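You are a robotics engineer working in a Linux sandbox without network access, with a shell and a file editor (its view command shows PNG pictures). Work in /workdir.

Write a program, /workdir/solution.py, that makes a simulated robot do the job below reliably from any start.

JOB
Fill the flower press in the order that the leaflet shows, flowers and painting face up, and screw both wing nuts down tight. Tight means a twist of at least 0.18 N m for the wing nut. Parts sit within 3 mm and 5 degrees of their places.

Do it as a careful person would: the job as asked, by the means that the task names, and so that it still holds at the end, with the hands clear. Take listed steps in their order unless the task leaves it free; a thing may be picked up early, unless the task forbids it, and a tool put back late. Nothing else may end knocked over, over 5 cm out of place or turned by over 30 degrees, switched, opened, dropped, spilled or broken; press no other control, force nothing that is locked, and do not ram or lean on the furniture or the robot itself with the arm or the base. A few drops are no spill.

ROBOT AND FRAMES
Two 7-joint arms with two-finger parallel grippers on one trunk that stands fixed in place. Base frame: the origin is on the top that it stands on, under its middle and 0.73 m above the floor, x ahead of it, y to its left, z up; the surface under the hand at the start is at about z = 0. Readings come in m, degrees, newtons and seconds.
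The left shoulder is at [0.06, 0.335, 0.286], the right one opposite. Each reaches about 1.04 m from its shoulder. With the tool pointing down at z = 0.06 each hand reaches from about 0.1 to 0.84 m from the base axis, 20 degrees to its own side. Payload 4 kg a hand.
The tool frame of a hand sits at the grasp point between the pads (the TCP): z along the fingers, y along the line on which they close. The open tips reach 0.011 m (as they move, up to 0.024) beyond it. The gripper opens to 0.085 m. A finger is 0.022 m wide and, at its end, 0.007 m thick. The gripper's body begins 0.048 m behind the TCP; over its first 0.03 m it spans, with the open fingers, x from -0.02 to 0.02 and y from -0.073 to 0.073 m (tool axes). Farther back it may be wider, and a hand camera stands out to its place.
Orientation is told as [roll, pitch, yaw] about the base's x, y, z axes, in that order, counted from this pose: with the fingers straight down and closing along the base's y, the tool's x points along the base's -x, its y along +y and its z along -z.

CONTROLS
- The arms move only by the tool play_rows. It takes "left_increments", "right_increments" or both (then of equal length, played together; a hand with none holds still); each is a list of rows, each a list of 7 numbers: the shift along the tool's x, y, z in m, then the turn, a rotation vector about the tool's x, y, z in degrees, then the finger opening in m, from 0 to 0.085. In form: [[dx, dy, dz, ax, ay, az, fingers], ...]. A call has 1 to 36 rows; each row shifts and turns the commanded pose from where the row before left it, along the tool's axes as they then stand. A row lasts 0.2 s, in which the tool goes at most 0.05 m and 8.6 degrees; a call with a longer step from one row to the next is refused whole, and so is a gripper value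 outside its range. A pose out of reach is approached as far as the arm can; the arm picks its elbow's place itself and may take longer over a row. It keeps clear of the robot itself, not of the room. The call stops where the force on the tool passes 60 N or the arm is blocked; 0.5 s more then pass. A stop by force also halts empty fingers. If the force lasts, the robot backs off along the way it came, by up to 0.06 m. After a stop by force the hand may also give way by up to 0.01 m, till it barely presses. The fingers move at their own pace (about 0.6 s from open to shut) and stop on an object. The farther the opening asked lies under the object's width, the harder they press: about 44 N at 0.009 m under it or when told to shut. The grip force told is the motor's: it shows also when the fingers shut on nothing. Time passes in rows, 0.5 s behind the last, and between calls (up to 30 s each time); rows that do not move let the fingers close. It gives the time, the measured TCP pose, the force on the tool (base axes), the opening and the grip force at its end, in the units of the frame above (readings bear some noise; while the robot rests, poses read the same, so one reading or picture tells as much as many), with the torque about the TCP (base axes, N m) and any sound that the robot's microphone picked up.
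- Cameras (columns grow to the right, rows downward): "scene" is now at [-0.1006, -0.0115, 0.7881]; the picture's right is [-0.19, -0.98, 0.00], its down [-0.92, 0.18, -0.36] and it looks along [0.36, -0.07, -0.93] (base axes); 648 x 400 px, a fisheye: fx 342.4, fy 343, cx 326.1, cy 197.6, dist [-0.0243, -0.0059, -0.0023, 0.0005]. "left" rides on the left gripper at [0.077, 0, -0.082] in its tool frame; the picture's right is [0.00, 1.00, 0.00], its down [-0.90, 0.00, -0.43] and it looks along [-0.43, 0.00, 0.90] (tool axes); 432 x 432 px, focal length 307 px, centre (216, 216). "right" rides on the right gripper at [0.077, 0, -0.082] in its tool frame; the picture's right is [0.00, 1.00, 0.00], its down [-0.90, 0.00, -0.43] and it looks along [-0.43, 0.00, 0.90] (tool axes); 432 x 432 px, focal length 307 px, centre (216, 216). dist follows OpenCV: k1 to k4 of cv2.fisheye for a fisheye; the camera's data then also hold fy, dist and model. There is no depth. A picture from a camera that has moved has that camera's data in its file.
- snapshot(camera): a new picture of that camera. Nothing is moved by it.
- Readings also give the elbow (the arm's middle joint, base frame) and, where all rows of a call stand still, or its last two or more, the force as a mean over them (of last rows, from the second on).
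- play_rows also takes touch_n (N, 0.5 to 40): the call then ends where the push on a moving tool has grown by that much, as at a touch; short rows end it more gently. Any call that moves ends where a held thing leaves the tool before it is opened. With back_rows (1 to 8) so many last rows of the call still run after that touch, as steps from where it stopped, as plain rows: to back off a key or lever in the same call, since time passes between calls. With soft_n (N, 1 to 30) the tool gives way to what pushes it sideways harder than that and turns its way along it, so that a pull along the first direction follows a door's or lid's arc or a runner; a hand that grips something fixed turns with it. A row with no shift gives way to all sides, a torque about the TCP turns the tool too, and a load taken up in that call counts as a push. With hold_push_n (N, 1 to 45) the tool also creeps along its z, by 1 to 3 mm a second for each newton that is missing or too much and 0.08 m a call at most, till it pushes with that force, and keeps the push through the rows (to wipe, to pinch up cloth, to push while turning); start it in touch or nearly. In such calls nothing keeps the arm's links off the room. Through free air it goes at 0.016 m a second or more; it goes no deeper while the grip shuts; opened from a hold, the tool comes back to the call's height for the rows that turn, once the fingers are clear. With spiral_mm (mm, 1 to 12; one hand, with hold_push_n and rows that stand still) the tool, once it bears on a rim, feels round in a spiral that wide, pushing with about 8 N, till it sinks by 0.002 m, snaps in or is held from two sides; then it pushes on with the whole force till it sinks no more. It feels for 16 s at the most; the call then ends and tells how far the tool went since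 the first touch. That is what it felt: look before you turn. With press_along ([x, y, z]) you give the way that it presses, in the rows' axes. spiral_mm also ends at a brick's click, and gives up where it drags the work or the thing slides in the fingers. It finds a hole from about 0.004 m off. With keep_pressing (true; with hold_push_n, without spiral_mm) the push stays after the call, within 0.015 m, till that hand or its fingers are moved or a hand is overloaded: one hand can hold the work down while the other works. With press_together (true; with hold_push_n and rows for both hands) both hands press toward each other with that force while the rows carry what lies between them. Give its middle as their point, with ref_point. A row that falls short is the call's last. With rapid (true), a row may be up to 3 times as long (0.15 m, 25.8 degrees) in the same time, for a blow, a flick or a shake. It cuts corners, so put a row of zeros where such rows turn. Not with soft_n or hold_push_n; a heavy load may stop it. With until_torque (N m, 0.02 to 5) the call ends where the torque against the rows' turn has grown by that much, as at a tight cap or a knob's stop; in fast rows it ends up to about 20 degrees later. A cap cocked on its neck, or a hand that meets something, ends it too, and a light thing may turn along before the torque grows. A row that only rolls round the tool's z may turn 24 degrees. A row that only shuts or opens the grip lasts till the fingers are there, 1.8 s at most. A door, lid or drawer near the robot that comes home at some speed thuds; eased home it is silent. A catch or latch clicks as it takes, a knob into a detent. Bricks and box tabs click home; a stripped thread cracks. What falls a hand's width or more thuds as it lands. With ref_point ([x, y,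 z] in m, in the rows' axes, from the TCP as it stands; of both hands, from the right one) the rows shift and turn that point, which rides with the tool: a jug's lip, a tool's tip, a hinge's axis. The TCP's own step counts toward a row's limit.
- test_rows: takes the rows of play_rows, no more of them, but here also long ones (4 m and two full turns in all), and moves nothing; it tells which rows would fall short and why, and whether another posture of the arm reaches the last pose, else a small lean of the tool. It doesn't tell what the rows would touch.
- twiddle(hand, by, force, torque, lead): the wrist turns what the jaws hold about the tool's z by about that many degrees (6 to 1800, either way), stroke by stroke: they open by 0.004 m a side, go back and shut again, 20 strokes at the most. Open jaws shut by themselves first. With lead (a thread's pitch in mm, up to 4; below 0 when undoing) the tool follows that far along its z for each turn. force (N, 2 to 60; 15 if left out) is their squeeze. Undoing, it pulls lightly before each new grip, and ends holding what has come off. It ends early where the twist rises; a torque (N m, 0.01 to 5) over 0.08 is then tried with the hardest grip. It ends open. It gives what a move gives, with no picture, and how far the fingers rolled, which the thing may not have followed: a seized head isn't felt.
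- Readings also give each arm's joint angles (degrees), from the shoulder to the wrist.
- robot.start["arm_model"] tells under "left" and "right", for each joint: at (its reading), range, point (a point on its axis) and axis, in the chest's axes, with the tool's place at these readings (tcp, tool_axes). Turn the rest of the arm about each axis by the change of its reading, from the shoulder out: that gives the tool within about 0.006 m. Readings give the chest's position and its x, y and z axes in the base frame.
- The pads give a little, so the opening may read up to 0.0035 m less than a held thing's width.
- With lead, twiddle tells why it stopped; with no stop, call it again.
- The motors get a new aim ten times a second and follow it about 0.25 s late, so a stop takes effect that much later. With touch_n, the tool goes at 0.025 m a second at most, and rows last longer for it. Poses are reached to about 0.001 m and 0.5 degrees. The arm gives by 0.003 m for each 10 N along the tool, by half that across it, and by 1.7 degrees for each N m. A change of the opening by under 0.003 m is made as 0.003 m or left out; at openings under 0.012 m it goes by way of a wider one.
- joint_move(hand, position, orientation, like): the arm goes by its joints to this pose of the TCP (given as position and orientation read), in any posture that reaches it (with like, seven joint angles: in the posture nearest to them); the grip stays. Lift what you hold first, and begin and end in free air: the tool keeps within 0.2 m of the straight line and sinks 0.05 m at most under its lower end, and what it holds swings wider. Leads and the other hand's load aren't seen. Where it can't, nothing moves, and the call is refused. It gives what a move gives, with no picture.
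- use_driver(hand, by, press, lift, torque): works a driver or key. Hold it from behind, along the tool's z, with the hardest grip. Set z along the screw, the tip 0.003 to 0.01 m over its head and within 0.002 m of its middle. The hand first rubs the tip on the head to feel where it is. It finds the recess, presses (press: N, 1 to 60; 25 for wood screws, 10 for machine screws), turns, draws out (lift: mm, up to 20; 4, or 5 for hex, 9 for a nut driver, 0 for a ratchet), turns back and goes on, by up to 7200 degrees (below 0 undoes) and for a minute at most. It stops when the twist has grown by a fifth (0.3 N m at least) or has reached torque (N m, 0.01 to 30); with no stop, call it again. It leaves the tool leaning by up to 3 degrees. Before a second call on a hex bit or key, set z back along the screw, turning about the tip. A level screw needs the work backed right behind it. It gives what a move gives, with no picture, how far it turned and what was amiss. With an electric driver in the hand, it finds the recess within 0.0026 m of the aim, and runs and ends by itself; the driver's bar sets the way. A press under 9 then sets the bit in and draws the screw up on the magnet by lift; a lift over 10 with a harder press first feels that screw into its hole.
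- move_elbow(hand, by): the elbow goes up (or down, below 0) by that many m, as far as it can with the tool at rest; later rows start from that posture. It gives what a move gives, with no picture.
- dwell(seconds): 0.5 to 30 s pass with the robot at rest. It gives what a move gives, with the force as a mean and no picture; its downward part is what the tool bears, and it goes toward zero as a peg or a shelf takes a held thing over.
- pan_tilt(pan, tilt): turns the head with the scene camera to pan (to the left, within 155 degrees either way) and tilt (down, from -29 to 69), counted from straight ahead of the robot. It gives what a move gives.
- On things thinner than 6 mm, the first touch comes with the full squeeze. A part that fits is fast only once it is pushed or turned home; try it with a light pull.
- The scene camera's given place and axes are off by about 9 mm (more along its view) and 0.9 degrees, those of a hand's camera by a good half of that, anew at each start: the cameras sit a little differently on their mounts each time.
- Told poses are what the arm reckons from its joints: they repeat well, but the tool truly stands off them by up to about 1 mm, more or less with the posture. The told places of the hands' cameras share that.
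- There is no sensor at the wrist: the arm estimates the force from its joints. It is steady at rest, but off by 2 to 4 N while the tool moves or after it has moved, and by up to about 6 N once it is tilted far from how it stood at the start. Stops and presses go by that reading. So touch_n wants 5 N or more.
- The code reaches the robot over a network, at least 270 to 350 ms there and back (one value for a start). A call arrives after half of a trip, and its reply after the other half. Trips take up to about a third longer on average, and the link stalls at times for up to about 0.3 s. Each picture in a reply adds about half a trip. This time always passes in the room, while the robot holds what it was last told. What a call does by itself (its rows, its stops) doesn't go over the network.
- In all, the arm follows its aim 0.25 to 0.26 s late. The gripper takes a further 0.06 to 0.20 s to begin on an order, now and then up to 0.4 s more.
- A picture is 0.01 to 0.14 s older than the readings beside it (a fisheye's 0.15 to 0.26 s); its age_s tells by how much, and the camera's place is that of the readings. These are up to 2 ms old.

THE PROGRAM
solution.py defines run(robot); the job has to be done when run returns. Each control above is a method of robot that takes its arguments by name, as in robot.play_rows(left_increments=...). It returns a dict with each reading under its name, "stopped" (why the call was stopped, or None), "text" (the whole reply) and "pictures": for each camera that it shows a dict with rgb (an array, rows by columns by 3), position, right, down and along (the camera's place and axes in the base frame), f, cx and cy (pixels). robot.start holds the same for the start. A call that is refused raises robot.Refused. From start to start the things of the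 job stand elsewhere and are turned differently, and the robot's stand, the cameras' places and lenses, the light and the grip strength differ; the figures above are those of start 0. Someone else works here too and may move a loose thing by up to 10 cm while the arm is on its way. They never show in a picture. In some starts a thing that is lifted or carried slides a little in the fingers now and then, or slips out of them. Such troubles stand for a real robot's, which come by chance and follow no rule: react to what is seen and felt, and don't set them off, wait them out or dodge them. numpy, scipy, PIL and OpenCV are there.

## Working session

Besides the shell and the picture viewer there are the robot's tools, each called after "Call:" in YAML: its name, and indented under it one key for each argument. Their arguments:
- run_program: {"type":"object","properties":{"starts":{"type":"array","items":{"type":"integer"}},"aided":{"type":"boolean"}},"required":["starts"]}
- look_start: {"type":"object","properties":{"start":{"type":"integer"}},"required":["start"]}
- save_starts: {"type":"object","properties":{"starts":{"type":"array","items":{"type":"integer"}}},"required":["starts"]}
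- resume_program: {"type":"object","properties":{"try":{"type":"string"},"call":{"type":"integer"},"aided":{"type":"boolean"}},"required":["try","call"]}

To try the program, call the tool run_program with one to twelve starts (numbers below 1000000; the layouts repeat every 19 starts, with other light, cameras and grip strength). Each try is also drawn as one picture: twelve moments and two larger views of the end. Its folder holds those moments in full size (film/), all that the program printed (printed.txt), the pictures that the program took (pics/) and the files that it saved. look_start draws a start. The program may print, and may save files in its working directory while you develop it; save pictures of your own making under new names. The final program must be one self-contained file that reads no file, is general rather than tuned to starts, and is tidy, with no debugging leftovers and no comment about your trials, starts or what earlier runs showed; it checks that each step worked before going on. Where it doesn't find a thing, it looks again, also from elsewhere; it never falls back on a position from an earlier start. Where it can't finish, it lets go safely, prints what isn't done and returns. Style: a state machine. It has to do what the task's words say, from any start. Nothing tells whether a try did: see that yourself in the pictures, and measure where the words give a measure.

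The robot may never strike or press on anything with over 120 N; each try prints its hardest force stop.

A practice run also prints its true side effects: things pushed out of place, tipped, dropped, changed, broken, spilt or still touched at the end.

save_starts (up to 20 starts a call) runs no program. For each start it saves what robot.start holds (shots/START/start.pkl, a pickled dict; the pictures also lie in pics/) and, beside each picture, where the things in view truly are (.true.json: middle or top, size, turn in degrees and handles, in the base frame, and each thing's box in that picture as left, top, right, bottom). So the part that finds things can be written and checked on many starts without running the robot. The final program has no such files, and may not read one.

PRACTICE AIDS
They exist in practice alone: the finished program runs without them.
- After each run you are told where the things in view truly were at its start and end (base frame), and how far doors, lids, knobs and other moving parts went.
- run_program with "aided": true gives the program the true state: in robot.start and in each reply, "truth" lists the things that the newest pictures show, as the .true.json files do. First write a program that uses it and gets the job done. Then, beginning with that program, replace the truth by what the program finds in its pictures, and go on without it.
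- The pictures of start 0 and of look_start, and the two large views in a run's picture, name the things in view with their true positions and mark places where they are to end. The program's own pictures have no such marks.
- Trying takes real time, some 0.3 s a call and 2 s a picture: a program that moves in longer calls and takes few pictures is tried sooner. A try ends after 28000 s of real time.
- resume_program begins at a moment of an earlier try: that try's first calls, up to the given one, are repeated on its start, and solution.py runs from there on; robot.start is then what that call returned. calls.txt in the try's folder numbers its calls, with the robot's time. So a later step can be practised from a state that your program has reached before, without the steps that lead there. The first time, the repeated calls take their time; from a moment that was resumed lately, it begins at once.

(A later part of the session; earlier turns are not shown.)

```bash
cd /workdir; sed -n 1,520p src/f_job.py
```

```text
# ---------------------------------------------------------------- the job

TRIES_PER_STEP, MOST_STATES = 7, 600
PUSH = 10                   # N, on a nut that is being turned
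TIGHT, STILL_TIGHT = 0.32, 0.36     # N m; well over what is asked, as the reading is rough
ROUND_ABOUT = ((0, 0), (0, 0.1), (0, -0.1), (-0.1, 0), (0.1, 0))


class Job:
    """A state machine. Each state is a method that gives the next state, or None at the end."""

    def __init__(self, robot):
        self.robot = robot
        self.arms = (Arm(robot, "left"), Arm(robot, "right"))
        self.leaflet = None
        self.places = {}        # kind: where parts of it were last seen
        self.press = None       # the base's frame; the pictures' heads point along its x
        self.layers = []        # what lies on the base
        self.bare = {WASHER: list(BOLTS), NUT: list(BOLTS)}     # the bolts that still lack one
        self.steps = []         # the parts still to be put on
        self.part = None        # the frame of the part in work, where it was found
        self.origin = None      # and where it lay at first
        self.lost_at = None     # where it may have fallen
        self.grip = None
        self.home = None        # where the press stood when it had been filled
        self.slide = None       # the frames that it is to be slid through
        self.failed_takes = []  # tool poses from which it couldn't be taken
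        self.on_bolt = None     # the frame of the nut that is being screwed down, in that of the press
        self.turning, self.idle_torques = None, [0.08]
        self.trouble, self.troubles = None, 0

    def run(self):
        state = self.read_leaflet
        for _ in range(MOST_STATES):
            try:
                state = state()
            except Exception as trouble:
                print(f"{state.__name__}: {trouble}")
                self.trouble, self.troubles = trouble, self.troubles + 1
                state = self.recover
            if state is None or self.troubles >= TRIES_PER_STEP + 3:
                break
        if self.steps or not self.layers:
            print("Not done:", ", ".join(kind.name for kind in self.steps) or "the whole job")
        else:
            print("The press is filled and both wing nuts are tight.")

    @property
    def kind(self):
        return self.steps[0]

    @property
    def stack(self):
        return sum(kind.size[2] for kind in self.layers)

    # -- looking for things

    def blinds(self):
        return [Box(self.leaflet, (-0.01, -0.22, -0.2), (0.31, 0.22, 0.004))]

    def leaflet_points(self):
        points = grid(np.arange(0, 0.3, 0.015), np.arange(-0.21, 0.211, 0.015))
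        return apply(self.leaflet, points).reshape(-1, 3)

    def obstacles(self):
        """Points on the leaflet and on the press."""
        if self.press is None:
            return self.leaflet_points()
        bolts = [[x, 0, z] for x in BOLTS for z in np.linspace(0, BOLT_LENGTH, 11)]
        layers = [face_points(TOP.size, z) for z in np.arange(self.stack - 0.003, -0.012, -0.01)]
        return np.vstack([self.leaflet_points(), apply(self.press, np.vstack([bolts, *layers]))])

    def other(self, arm):
        return self.arms[arm is self.arms[0]]

    def use(self, arm):
        """Makes room for this arm."""
        self.other(arm).park()
        return arm

    def overview(self, pan=0, tilt=54):
        for arm in self.arms:
            arm.park()
        self.robot.pan_tilt(pan=pan, tilt=tilt)
        return View(self.robot.snapshot(camera="scene")["pictures"]["scene"])

    def look_at(self, place, distance=0.26):
        """Has whichever free arm gets there more easily look at this point. Gives that arm, or None."""
        obstacles = self.obstacles()
        options = sorted(((cost + 0.5 * arm.parked + np.linalg.norm(place - arm.shoulder), arm, tool)
                          for arm in self.arms for cost, tool in vantages(arm, place, distance)
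                          if np.isfinite(cost) and not arm.holding), key=lambda option: option[0])
        for _, arm, tool in options:
            if not crowding(tool, WIDE_OPEN, obstacles) and self.use(arm).reaches([tool]):
                arm.opening = WIDE_OPEN
                arm.travel(tool, 0.12)
                arm.look()
                return arm
        return None

    def second_look(self, arm, place):
        """A view of the same point from a little way aside, or None."""
        for yaw, away in itertools.product((90, 270, 180, 0), (0.07, 0.04)):
            tool = shift(*levelled(arm.aim)[:3, :3] @ apply(turn(yaw), [away, 0, 0])) @ arm.aim
            if (np.isfinite(arm.strain(tool)) and not crowding(tool, arm.opening, self.obstacles())
                    and arm.view.moved_to(tool, arm.opening).sees(place[None], border=50)[0] and arm.reaches([tool])):
                arm.go(tool)
                return arm.look()
        return None

    def loose_part(self, arm, kind, place, floors):
        """The frame of the part of this kind that the arm's camera shows nearest to this place, or None."""
        view = arm.view
        frames = sorted((fit.frame for fit in spot_parts(view, kind, self.blinds(), floors)),
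                        key=lambda frame: np.linalg.norm(frame[:2, 3] - place[:2]))
        if not floors:
            self.remember(kind, frames, place)
        for frame in frames:
            if floors and (aside := self.second_look(arm, frame[:3, 3])):
                fit = triangulate([view, aside], kind, frame, self.blinds())
                frame = fit and fit.frame
            if frame is not None and kind.mark:
                frame = head_first(view, frame, kind)
            if frame is not None and not self.is_fixed(kind, frame):
                return frame
        return None

    def is_fixed(self, kind, frame):
        """Whether what was seen is just a picture on the leaflet, or on the press already."""
        if self.blinds()[0].distance(frame[None, :3, 3]) < 0.01:
            return True
        if kind in RINGS:
            return any(apart(frame, self.press @ shift(x)) < 0.006 for x in BOLTS if x not in self.bare[kind])
        return kind is not BASE and self.press is not None and self.lost_at is None and apart(frame, self.press) < 0.03

    def remember(self, kind, frames, looked_at):
        """Notes where parts of a kind were seen; those noted far from here stay."""
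        near = [*frames, shift(*looked_at)]
        self.places[kind] = frames + [old for old in self.places.get(kind, [])
                                      if all(apart(old, frame) > 0.05 for frame in near)]

    def search_places(self, kind):
        """Where to look, and on what floors: where it fell or was, where the head sees it, everywhere."""
        if self.lost_at is not None:
            yield from ((self.lost_at + [x, y, 0], ALL_FLOORS) for x, y in ROUND_ABOUT)
        yield from ((frame[:3, 3], None) for frame in list(self.places.get(kind, [])))
        landmark = BLOCK if kind in RINGS else kind
        yield from ((frame[:3, 3], None) for frame in likely_places(self.overview(), landmark, self.blinds()))
        for index, y in enumerate(np.linspace(0.68, -0.58, 8)):
            yield from ((np.array([x, y, 0.01]), ALL_FLOORS) for x in (0.12, 0.28, 0.44)[::(-1) ** index])

    def find(self, kind):
        """The frame of a loose part of this kind, measured by a hand's camera."""
        for place, floors in self.search_places(kind):
            arm = self.look_at(place)
            frame = arm and self.loose_part(arm, kind, place, floors)
            if frame is not None:
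                return frame
        raise Trouble(f"the {kind.name} isn't found")

    # -- getting ready

    def read_leaflet(self):
        for pan, tilt in ((0, 54), (0, 44), (15, 50), (-15, 50)):
            view = self.overview(pan, tilt)
            self.leaflet = find_leaflet(view)
            layers = None if self.leaflet is None else read_order(view, self.leaflet)
            if layers:
                self.steps = [*layers, WASHER, WASHER, NUT, NUT]
                self.places = {kind: likely_places(view, kind, self.blinds())
                               for kind in (*SHEETS, TOP, BASE, BLOCK)}
                self.places[WASHER], self.places[NUT] = self.places[BLOCK][:2], self.places[BLOCK][:2]
                return self.calibrate_cameras
        raise Trouble("the leaflet can't be read")

    def calibrate_cameras(self):
        """Each hand looks at the sheets on its side from all round, which shows how its camera sits."""
        for arm in self.arms:
            if arm.table is not None:
                continue
            sheets = [frame[:3, 3] for kind in SHEETS for frame in self.places[kind][:4 if kind is PAD else 1]]
            if not sheets:
                self.steps = []
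                raise Trouble("no sheets are seen")
            outer = max(sheets, key=lambda place: arm.side * place[1])
            own = [place for place in sheets if np.linalg.norm(place - outer) < (0.2, 0.3, 0.12)[self.troubles % 3]]
            away = np.mean(own, 0)[:2] - arm.shoulder[:2]
            middle = arm.shoulder[:2] + unit(away) * np.clip(np.linalg.norm(away), 0.23, 0.55)
            views = []
            for aside, height, twist, pitch in ((0.06, 0.18, 15, 0), (-0.06, 0.18, 85, 0), (0.06, 0.18, 155, 0),
                                                (-0.06, 0.18, 225, 0), (0.06, 0.15, 120, 0), (-0.06, 0.12, 15, 20)):
                tool = arm.twisted(middle[0], middle[1] + arm.side * aside, height, twist, pitch)
                self.use(arm).go(arm.kept_clear(tool))
                views.append(arm.look())
            result = calibrate(views, self.blinds())
            if result is None:
                raise Trouble(f"the {arm.name} camera's views don't agree")
            arm.mount, found = result
            arm.table = np.median([view.table for view in views], 0)
            for kind in {kind for kind, _ in found}:
                frames = [frame for other, frame in found if other is kind]
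                if kind.mark:
                    ways = [head_first(view, frames[0], kind) for view in views]
                    frames = [way for way in ways if way is not None][:1] or frames
                self.remember(kind, frames, frames[0][:3, 3])
        return self.find_press

    def find_press(self):
        """Finds the base, and settles which way the pictures' heads are to point on it."""
        self.places[TOP] = [self.find(TOP)]
        self.press = self.find(BASE)

        def effort(yaw):
            return sum(min([grip.cost for grip in self.grips(kind, self.places[kind][0], [turn(yaw)])] + [20])
                       for kind in (*BLOTTERS, TOP) if self.places[kind])
        self.press = self.press @ turn(min((0, 180), key=effort))
        return self.next_step

    # -- choosing a grip

    def grips(self, kind, part, targets):
        """The ways to take this part to one of these targets that the arms can reach, the best first."""
        obstacles, found = self.obstacles(), []
        for arm, (cost, hold) in itertools.product(self.arms, list(holds_on(kind, part))):
            cost += arm.strain(part @ hold) + 2 * sum(
                apart(failed, part @ hold) < 0.012 and abs(failed[:3, 1] @ (part @ hold)[:3, 1]) > 0.9
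                for failed in self.failed_takes)
            if np.isfinite(cost):
                above, opening = over_part(arm, kind, part, hold), kind.size[1] + 0.014
                cost += (min(arm.strain(above), 3) / 2 + crowding(above, WIDE_OPEN, obstacles)
                         + crowding(part @ hold, opening, obstacles) + apart(part, pose(position=arm.shoulder)))
            if np.isfinite(cost) and clearance(part @ hold, opening, obstacles):
                for target in targets:
                    placing = self.placed(kind, target) @ hold
                    found.append(Grip(arm, hold, target, cost + apart(part, placing)
                                      + arm.strain(placing) + arm.strain(raised(placing, 0.07))))
        return sorted((grip for grip in found if np.isfinite(grip.cost)), key=lambda grip: grip.cost)

    def placed(self, kind=None, target=None):
        """The frame that a part, by default the one in work, is to have on the press."""
        kind, target = kind or self.kind, self.grip.target if target is None else target
        under = self.stack + (WASHER.size[2] if kind is NUT else 0)
        return raised(levelled(self.press) @ target, under + kind.size[2])

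    def next_step(self):
        self.origin, self.lost_at, self.failed_takes, self.trouble, self.troubles = None, None, [], None, 0
        return self.check_room

    def find_part(self):
        self.part = self.find(self.kind)
        if self.lost_at is not None and self.kind in RINGS and apart(self.part, self.placed()) < 0.004:
            return self.note_placed if self.kind is WASHER else self.note_seated
        if self.origin is None:
            self.origin = self.part
        return self.plan

    def targets(self):
        """Sets of places on the press that would do for the part in work, in the order of choice."""
        if self.kind in RINGS:
            bolts = sorted(self.bare[self.kind], key=lambda x: column_room(apply(self.press, [x, 0, 0])))
            return [[shift(x) @ turn(yaw) for yaw in range(0, 360, 30)] for x in bolts]
        return [[turn(0)], [turn(180)]] if self.kind.mark else [[turn(0), turn(180)]]

    def plan(self):
        for targets in self.targets():
            for self.grip in self.grips(self.kind, self.part, targets)[:20]:
                taking, placing = self.part @ self.grip.hold, self.placed() @ self.grip.hold
                above = over_part(self.grip.arm, self.kind, self.part, self.grip.hold)
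                if self.use(self.grip.arm).reaches([above, raised(taking, 0.07), taking, raised(taking, 0.09),
                                                    raised(placing, 0.09), placing]):
                    return self.approach
        raise Trouble(f"no arm can take the {self.kind.name} to the press")

    # -- picking up

    def approach(self):
        arm, kind = self.grip.arm, self.kind
        arm.opening = kind.size[1] + 0.014
        self.failed_takes.append(self.part @ self.grip.hold)
        arm.travel(over_part(arm, kind, self.part, self.grip.hold), 0.12)
        fit = measure_part([arm.look()], kind, self.part, self.blinds())
        if fit is None or apart(fit.frame, self.part) > 0.008:
            self.failed_takes.pop()
            raise Trouble(f"the {kind.name} isn't where it was")
        if has_fallen(kind, self.part) and (aside := self.second_look(arm, fit.frame[:3, 3])):
            fit = measure_part([fit.matches[0].view, aside], kind, self.part, self.blinds()) or fit
        self.part = same_way(fit.frame, self.part)
        return self.take

    def take(self):
        arm, kind = self.grip.arm, self.kind
        width, taking = kind.size[1], self.part @ self.grip.hold
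        from_above, fallen = arm.view, has_fallen(kind, self.part)
        arm.go(at_height(taking, arm.aim[2, 3]), raised(taking, 0.02))
        # The fingertips reach farther as they shut. Beside a fallen part they first feel for the floor.
        growth = tip_reach(width) - tip_reach(arm.opening)
        if arm.feel(raised(taking, -growth - 0.002), pace=0.002) if fallen else arm.feel(taking):
            if arm.aim[2, 3] + growth > taking[2, 3] + 0.002:
                raise Trouble(f"a finger has met something beside the {kind.name}")
            arm.hop(at_height(taking, arm.aim[2, 3] + growth + 0.0002))
        if kind in RINGS:
            # A second view tells how deep the ring will sit in the fingers.
            fit = fit_outline([from_above, arm.look()], part_model(kind), self.part,
                              play(0.002, 0.002, 0.3, 0.3), (5, 3, 2, 2))
            if not shows_held(kind, fit):
                raise Trouble(f"the {kind.name} isn't between the fingers")
            self.part = fit.frame
        self.grip.hold = inverse(self.part) @ arm.aim
        arm.set_fingers(width - 0.004)
        if not (arm.grips() and -0.0045 < arm.reading("grip_width") - width < 0.003):
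            raise Trouble(f"the fingers have missed the {kind.name}")
        arm.holding, self.failed_takes = True, []
        self.remember(kind, [], self.part[:3, 3])
        arm.go(raised(arm.aim, 0.008), pace=0.008)
        if arm.reading("finger_force") < 12:
            arm.set_fingers(arm.opening - 0.004)
        return self.carry_ring if kind in RINGS else self.carry

    # -- putting on

    def measure_hold(self, view):
        """Measures how the part sits in the fingers; gives its frame."""
        guess = view.tool @ inverse(self.grip.hold)
        attempts = ((play(0.004, 0.003, 5, 2), (7, 4, 2.5, 2)), (play(0.015, 0.01, 15, 4), (30, 20, 12, 7, 4, 2.5, 2)))
        if self.kind in RINGS:
            attempts = ((play(0.002, 0.0003, 1, 0.3), (5, 3, 2, 2)), (play(0.005, 0.002, 10, 0.3), (14, 9, 5, 3, 2)))
        for slack, reaches in attempts:
            fit = fit_outline([view], part_model(self.kind), guess, slack, reaches)
            if shows_held(self.kind, fit):
                self.grip.hold = inverse(fit.frame) @ view.tool
                return fit.frame
        raise Trouble(f"the {self.kind.name} can't be made out in the fingers")

    def measure_press(self, views):
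        """Measures the base anew; tells whether it was found near where it stood."""
        guess = at_height(levelled(self.press), BASE.size[2])
        model = press_model(self.stack, self.bare[NUT])
        attempts = ((play(0.002, 0.001, 0.1, 1), (4, 2.5, 2, 2)), (play(0.005, 0.002, 0.25, 3), (9, 6, 3.5, 2.5, 2)))
        fits = [max((fit_outline([view], model, guess, *attempt) for attempt in attempts),
                    key=lambda fit: fit.support()[1]) for view in views]
        frames = [fit.frame for fit in fits if shows_press(fit)]
        if frames:
            self.press = nudged(frames[0], step_between(frames[0], frames[-1]) / 2)
        return bool(frames)

    def carry(self):
        """Brings the part beside the press, where one picture shows both, on either side."""
        arm, views = self.grip.arm, []
        for tool in side_looks(self.grip, self.kind, self.placed(), self.press,
                               press_model(self.stack, self.bare[NUT])):
            arm.travel(tool, tool[2, 3])
            views.append(arm.look())
            views[-1].blinds.append(slab(self.measure_hold(views[-1]), self.kind.size, 0.002))
        if not self.measure_press(views):
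            raise PressMoved()
        return self.line_up

    def ring_way(self):
        """Settles how a held washer or nut is turned on its bolt; gives two poses for looking at the bolt."""
        arm, x, options = self.grip.arm, self.grip.bolt, []
        for yaw in range(0, 360, 30):
            target = shift(x) @ turn(yaw)
            placing = self.placed(target=target) @ self.grip.hold
            effort = arm.strain(placing) + abs(arm.twist(placing) - arm.twist(arm.aim)) / 500
            carried = at_height(self.placed(target=target), CARRY_HEIGHT) @ self.grip.hold
            options += [(effort + cost, target, [*looks, raised(placing, 0.03), placing])
                        for cost, looks in bolt_looks(arm, carried, apply(self.press, [x, 0, BOLT_LENGTH]))
                        if np.isfinite(effort + cost)]
        for _, self.grip.target, way in sorted(options, key=lambda option: option[0])[:40:2]:
            if arm.reaches(way):
                return way[:2]
        raise Trouble("the bolt can't be looked at")

    def carry_ring(self):
        """Brings a washer or nut to the press and measures its bolt's tip from two sides."""
        arm, x = self.grip.arm, self.grip.bolt
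        views = []
        for look in self.ring_way():
            arm.travel(look, look[2, 3])
            views.append(arm.look())
            views[-1].blinds.append(slab(self.measure_hold(views[-1]), self.kind.size, 0.002))
        board = measure_board(views, [raised(self.press, self.stack)])
        foot = None if board is None else measure_bolt(views, board @ shift(x, 0, -self.stack), self.stack)
        if foot is None:
            raise PressMoved()
        self.press = foot @ shift(-x)
        return self.line_up

    def miss(self, held, wanted):
        """How far the held part's holes are off their places, seen from above."""
        holes = [[x, 0, -self.kind.size[2]] for x in ((0,) if self.kind in RINGS else BOLTS)]
        return np.linalg.norm((apply(held, holes) - apply(wanted, holes))[:, :2], axis=1).max()

    def line_up(self):
        arm = self.grip.arm
        over = at_height(self.placed(), self.press[2, 3] + BOLT_LENGTH + 0.004 + self.kind.size[2])
        arm.go(raised(over @ self.grip.hold, 0.015), over @ self.grip.hold)
        for _ in range(6):
            held = self.measure_hold(arm.look())
            if self.miss(held, over) < (0.00045 if self.kind in RINGS else 0.0006) and slope(held) < 1.5:
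                break
            arm.hop(nudged(arm.aim, 0.7 * step_between(arm.aim, over @ self.grip.hold)))
        return self.set_nut if self.kind is NUT else self.thread

    @property
    def release_height(self):
        """The tool's height at which the fingertips are just above the stack."""
        return (self.placed() @ self.grip.hold)[2, 3] + tips_below(self.kind, self.grip.hold) + 0.001

    def thread(self):
        """Lowers the part over the bolts' tips, and sees that they haven't pushed it askew."""
        arm, hold = self.grip.arm, self.grip.hold
        touched = arm.feel(at_height(arm.aim, max(self.release_height, arm.aim[2, 3] - self.kind.size[2] - 0.008)))
        self.measure_hold(arm.look())
        moved = step_between(inverse(hold), inverse(self.grip.hold))
        if touched or np.linalg.norm(moved[3:5]) > np.radians(2) or abs(moved[2]) > 0.002:
            raise Trouble(f"the {self.kind.name} has met a bolt's tip")
        return self.lay_down

    def lay_down(self):
        arm, kind = self.grip.arm, self.kind
        goal = at_height(arm.aim, self.release_height)
        if arm.feel(goal) and arm.aim[2, 3] > goal[2, 3] + 0.004:
            raise Trouble(f"the {kind.name} sticks on the bolts")
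        arm.set_fingers(kind.size[1] + 0.014)
        arm.go(raised(arm.aim, 0.09))
        return self.check_place

    def check_place(self):
        if not lies_on_press(self.grip.arm.look(), self.kind, self.placed(), self.press):
            raise Lost(f"the {self.kind.name} isn't seen in its place")
        return self.note_placed

    def note_placed(self):
        if self.kind is WASHER:
            self.bare[WASHER].remove(self.grip.bolt)
        else:
            self.layers.append(self.kind)
        self.steps.pop(0)
        return self.next_step

    def set_nut(self):
        """Lowers the nut till the bolt, which enters its bore a little way, bears it, and lets go."""
        arm = self.grip.arm
        touched = arm.feel(raised(arm.aim, -0.013))
        self.part = self.measure_hold(arm.look())
        if self.part[2, 3] > self.press[2, 3] + NUT_SEAT + 0.002:
            raise Trouble("the nut doesn't go onto the bolt")
        if not touched and measure_board([arm.view], [raised(self.press, self.stack)]) is None:
            raise PressMoved()
        arm.set_fingers(NUT.size[1] + 0.014)
        arm.rise(arm.aim[2, 3] + 0.04)
        return self.note_seated

    def note_seated(self):
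        self.bare[NUT].remove(self.grip.bolt)
        self.on_bolt = shift(self.grip.bolt, 0, NUT_SEAT) @ turn(heading(self.part) - heading(self.press))
        self.lost_at = None
        return self.plan_turning

    # -- making room for the hands

    def turnings(self, press, bolt):
        """The ways to turn a nut with the other hand as a stop, with their costs; the best first."""
        leaflet, options = self.leaflet_points(), []
        for arm in self.arms:
            for stop_cost, _ in itertools.islice(stops(self.other(arm), raised(press, self.stack), bolt, leaflet), 1):
                options += [(cost + stop_cost, turning, tools)
                            for cost, turning, tools in sweeps(arm, press @ shift(bolt, 0, NUT_SEAT), leaflet)]
        return sorted(options, key=lambda option: option[0])

    def has_room(self, press, most_cost):
        """Whether the nuts that are still to be tightened can be, with the press at this frame."""
        bolts = self.bare[NUT] + ([] if self.on_bolt is None else [self.bolt])
        return all(column_room(apply(press, [bolt, 0, 0])) > BOLT_ROOM
                   and any(cost < most_cost for cost, _, _ in self.turnings(press, bolt)) for bolt in bolts)

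    def check_room(self):
        """Decides whether the press is to be slid: to a roomier place for its nuts, or back at the end."""
        if self.troubles >= TRIES_PER_STEP - 2 or self.lost_at is not None or TOP not in self.layers:
            return self.resume
        if self.home is None:
            self.home = self.press
        if self.steps:
            in_order = not isinstance(self.trouble, Cramped) and self.has_room(self.press, 2)
        else:
            off = step_between(self.home, self.press)
            in_order = np.hypot(*off[:2]) < 0.035 and abs(off[5]) < np.radians(23)
        return self.resume if in_order else self.plan_slide

    def resume(self):
        if not self.steps:
            return self.finish
        return self.find_part if self.on_bolt is None else self.plan_turning

    def plan_slide(self):
        """Looks for bare table round the filled press, and chooses a way over it and a grip."""
        wanted = easy_place(self.press) if self.steps else self.home
        middle = (self.press + wanted)[:3, 3] / 2
        views = [arm.view for aside in (0.06, -0.06) if (arm := self.look_at(middle + [0, aside, 0], 0.36))]
        self.find_board(views)
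        room = table_room(views, slab(raised(self.press, BOLT_LENGTH), (*BASE.size[:2], 0.07), 0.003))
        for self.slide in itertools.islice(slides(self.press, wanted, room), 12):
            if not self.has_room(self.slide[-1], 1.5):
                continue
            target = raised(inverse(self.press) @ self.slide[-1], -BASE.size[2] - self.stack)
            for self.grip in self.grips(BASE, self.press, [target])[:8]:
                arm, tools = self.grip.arm, [frame @ self.grip.hold for frame in self.slide]
                if (np.isfinite(sum(map(arm.strain, tools)))
                        and self.use(arm).reaches([raised(tools[0], 0.1), *tools[::2], raised(tools[-1], 0.1)])):
                    return self.slide_press
        return self.resume

    def find_board(self, views):
        """Measures the filled press anew by its top board."""
        board = measure_board(views, [raised(self.press, self.stack)])
        if board is None:
            raise PressMoved()
```

```bash
cd /workdir; sed -n 520,770p src/f_job.py
```

```text
            raise PressMoved()
        self.press = at_height(board, BASE.size[2])

    def slide_press(self):
        arm, hold, width = self.grip.arm, self.grip.hold, BASE.size[1]
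        arm.opening = width + 0.014
        arm.travel(raised(self.press @ hold, 0.1), 0.13)
        self.find_board([arm.look()])
        arm.go(raised(self.press @ hold, 0.05))
        if arm.feel(self.press @ hold):
            raise Trouble("a finger has met something beside the press")
        arm.set_fingers(width - 0.004)
        if not arm.grips():
            raise PressMoved()
        try:
            arm.go(*(raised(frame @ hold, 0.002) for frame in self.slide[1:]), self.slide[-1] @ hold, pace=0.012)
        finally:
            self.press = at_height(levelled(arm.aim @ inverse(hold)), BASE.size[2])
        arm.set_fingers(width + 0.014)
        arm.go(raised(arm.aim, 0.1))
        self.find_board([arm.look()])
        return self.resume

    # -- screwing down

    @property
    def nut(self):
        """The frame of the nut that is being screwed down."""
        return self.press @ self.on_bolt

    @property
    def bolt(self):
        return self.on_bolt[0, 3]

    @property
    def gap(self):
        """How high that nut stands above its washer."""
        return self.on_bolt[2, 3] - NUT.size[2] - WASHER.size[2] - self.stack

    def plan_turning(self):
        """Chooses an arm, and a half turn that it can make over the nut, and goes there."""
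        for _, turning, tools in self.turnings(self.press, self.bolt)[:30]:
            arm = self.use(turning.arm)
            if arm.reaches([at_height(tools[0], 0.13), *tools]):
                arm.opening = WING_OPENING
                arm.travel(raised(tools[0], OVER_WINGS), 0.13)
                self.turning = turning
                self.roll_to(0)
                if np.linalg.norm(arm.reading("elbow")[:2] - MAST) < 0.14:
                    arm.raise_elbow()
                return self.inspect_nut
        raise Cramped("no arm can turn the nut")

    @property
    def stroke_left(self):
        return (heading(self.turning.arm.aim @ TOOL_DOWN) - self.turning.end + 90) % 360 - 90

    def rolling(self, first, last):
        """Tool poses above the wings, from so many degrees before a stroke's end to so many."""
        return [over_nut(self.nut, self.turning.end + back, OVER_WINGS)
                for back in np.linspace(first, last, int(abs(last - first) / 40) + 2)]

    def roll_to(self, back, *then):
        self.turning.arm.go(*self.rolling(self.stroke_left, back)[1:], *then)

    def inspect_nut(self):
        """Measures the nut and the press from two sides, before and after rolling the hand back."""
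        arm, bolt = self.turning.arm, self.bolt
        views = [arm.look()]
        self.roll_to(min(180, self.turning.span))
        views.append(arm.look())
        for view in views:
            view.blinds += hand_boxes(self.other(arm).aim, 0)
        nut = measure_nut(views, self.nut)
        foot = self.press @ shift(bolt) if nut is None else upright_at(nut, self.press)
        board = measure_board(views, [foot @ turn(yaw) @ shift(-bolt, 0, self.stack) for yaw in range(16, -44, -4)])
        if board is None:
            raise PressMoved()
        self.on_bolt = self.on_bolt @ turn(heading(self.press) - heading(board))
        self.press = at_height(board if nut is None else upright_at(nut, board) @ shift(-bolt), BASE.size[2])
        if self.turning.tight:
            return self.leave_nut
        return self.pinch_wings if self.turning.way_out else self.steady_press

    def steady_press(self):
        """Stands the other hand's fingers beside the far end of the press, so that it can't turn along."""
        arm = self.other(self.turning.arm)
        ways = itertools.islice(stops(arm, raised(self.press, self.stack), self.bolt, self.leaflet_points()), 16)
        for way in itertools.islice((way for _, way in ways if arm.reaches(way)), 3):
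            arm.set_fingers(0)
            self.turning.way_out = way[1::-1]
            arm.go(*way[:2])
            if not arm.feel(way[2]) and self.turning.arm.reaches(self.rolling(self.turning.span, 0)):
                return self.pinch_wings
            self.withdraw_stop()
        raise Cramped("the other hand can't get to the press")

    def pinch_wings(self):
        """Takes the wings just above the hub and the bolt's tip, which will bear the fingertips.

        Where the hand can't roll back far enough, the shutting fingers bring the wings round.
        """
        arm, end = self.turning.arm, self.turning.end
        self.turning.stroke = 10 + (heading(self.nut) + 90 - end - 10) % 180
        back = min(self.turning.span, self.turning.stroke)
        above = 0.002 + max(0.0, self.press[2, 3] + BOLT_LENGTH - self.nut[2, 3])
        self.roll_to(back, over_nut(self.nut, end + back, above))
        arm.set_fingers(0)
        if arm.reading("grip_width") < 0.001 and self.gap > 0.005:
            self.bare[NUT].append(self.bolt)
            self.on_bolt = None
            raise Lost("the nut has come off its bolt")
        if not 0.001 <= arm.reading("grip_width") < 0.008:
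            raise Trouble("the fingers have missed the nut's wings")
        return self.tighten if self.gap < 0.0014 else self.run_down

    def turn_nut(self, angle):
        """Rolls the hand on and reckons how far the nut has come round and down; gives the torque."""
        try:
            return self.turning.arm.roll(angle, PUSH)
        finally:
            turned, self.turning.stroke = self.turning.stroke - self.stroke_left, self.stroke_left
            self.on_bolt = self.on_bolt @ turn(-turned) @ shift(z=-THREAD_PITCH * turned / 360)

    def run_down(self):
        """One stroke with the nut well above its washer."""
        self.turn_nut(0)
        for step in [self.stroke_left / 2] * 2:
            self.idle_torques.append(self.turn_nut(step))
        return self.end_stroke

    def tighten(self):
        """One stroke in steps, till the torque is there."""
        idle, torques = np.clip(np.mean(self.idle_torques), 0.0, 0.15), []
        self.turn_nut(0)
        for _ in range(24):
            left = self.stroke_left
            torques.append(self.turn_nut(min(10 if max(torques[-2:], default=1) > 0.17 else 20, left)) - idle)
            firm = self.gap < 0.001 and (torques[-1] > 2 * TIGHT or sum(torques[-3:]) > 3 * TIGHT)
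            at_end = not 3 < self.stroke_left < left - 3
            if firm or (at_end and max(torques[-2:]) > 0.17):
                # Rolled back a little, the arm's own friction changes sign, but a twist on the nut stays.
                self.turning.tight = self.turn_nut(-6) > STILL_TIGHT and firm
            if self.turning.tight or at_end:
                break
        return self.end_stroke

    def end_stroke(self):
        """Lets go of the nut. Where the arm got no farther, later strokes are to end there."""
        arm, turning, left = self.turning.arm, self.turning, self.stroke_left
        arm.roll(0, 2)
        pried = np.clip((arm.reading("grip_width") - 0.003) / (2 * FINGER_HALF_WIDTH), 0, 1)
        self.on_bolt = self.on_bolt @ turn(np.degrees(np.arcsin(pried)))
        arm.set_fingers(WING_OPENING)
        self.roll_to(left)
        if turning.tight:
            return self.inspect_nut
        if self.gap < -0.004:
            self.troubles = TRIES_PER_STEP
            raise Trouble("the nut doesn't get tight")
        if left > 10:
            turning.end, turning.span = turning.end + left, turning.span - left
        if turning.span < 120:
            raise Trouble("the strokes have become too short")
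        self.troubles = max(0, self.troubles - 1)
        return self.inspect_nut

    def leave_nut(self):
        self.withdraw_stop()
        self.on_bolt, self.turning = None, None
        self.steps.pop(0)
        return self.next_step

    def withdraw_stop(self):
        if self.turning and self.turning.way_out:
            arm, way = self.other(self.turning.arm), self.turning.way_out
            self.turning.way_out = ()
            arm.play(arm.path(way, 0.035))
            arm.park()

    # -- troubles

    def recover(self):
        """Brings the hands up into free air and chooses how to go on."""
        if isinstance(self.trouble, Lost):
            arm = self.turning.arm if self.turning else self.grip.arm
            self.lost_at = at_height(arm.aim @ inverse(self.grip.hold), 0.02)[:3, 3]
        self.withdraw_stop()
        for arm in self.arms:
            if not arm.parked:
                arm.holding = arm.holding and arm.grips()
                if not arm.holding:
                    arm.set_fingers(max(arm.opening, arm.reading("grip_width") + 0.012))
                arm.rise(0.15)
        if self.troubles >= TRIES_PER_STEP or not isinstance(self.trouble, (PressMoved, Lost)):
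            return self.go_on
        return self.survey_press

    def survey_press(self):
        """Finds the press anew, and sees whether a lost part lies in its place after all."""
        top, lost = (self.layers or [BASE])[-1], isinstance(self.trouble, Lost)
        tops = [(top, self.stack)]
        if lost and self.kind not in RINGS:
            tops.append((self.kind, self.stack + self.kind.size[2]))
        for aside in ROUND_ABOUT[:1] if lost else ROUND_ABOUT:
            arm = self.look_at(self.press[:3, 3] + [*aside, self.stack], 0.22 if lost else 0.3)
            frames = [spot_press(arm.view, *each, self.bare[NUT], self.blinds()) for each in tops if arm]
            frames = [frame for frame in frames if frame is not None]
            if frames:
                self.press = same_way(frames[0], self.press)
                break
        if lost and arm and self.kind is not NUT and lies_on_press(arm.view, self.kind, self.placed(), self.press):
            return self.note_placed
        return self.go_on

    def go_on(self):
        giving_up = self.troubles >= TRIES_PER_STEP
        if any(arm.holding for arm in self.arms):
            self.use(self.grip.arm)
            if giving_up or (self.kind not in RINGS and self.troubles == 3):
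                return self.put_back
            return self.carry_ring if self.kind in RINGS else self.carry
        if giving_up:
            return self.finish
        if self.press is None:
            return self.calibrate_cameras if self.steps else self.read_leaflet
        if self.turning and self.turning.tight:
            return self.leave_nut
        self.turning = None
        return self.check_room

    def put_back(self):
        """Lays the held part down where it was found."""
        arm = self.grip.arm
        options = [levelled(self.origin) @ turn(yaw) @ self.grip.hold for yaw in (0, 180)]
        goal = min(options, key=arm.strain)
        if np.isfinite(arm.strain(goal)):
            arm.travel(raised(goal, 0.03), CARRY_HEIGHT + 0.03)
        arm.feel(at_height(arm.aim, (shift(z=self.kind.size[2]) @ self.grip.hold)[2, 3]))
        self.lost_at = (arm.aim @ inverse(self.grip.hold))[:3, 3]
        arm.set_fingers(self.kind.size[1] + 0.014)
        arm.go(raised(arm.aim, 0.1))
        return self.go_on

    def finish(self):
        for arm in self.arms:
            arm.park()


def run(robot):
    Job(robot).run()
```

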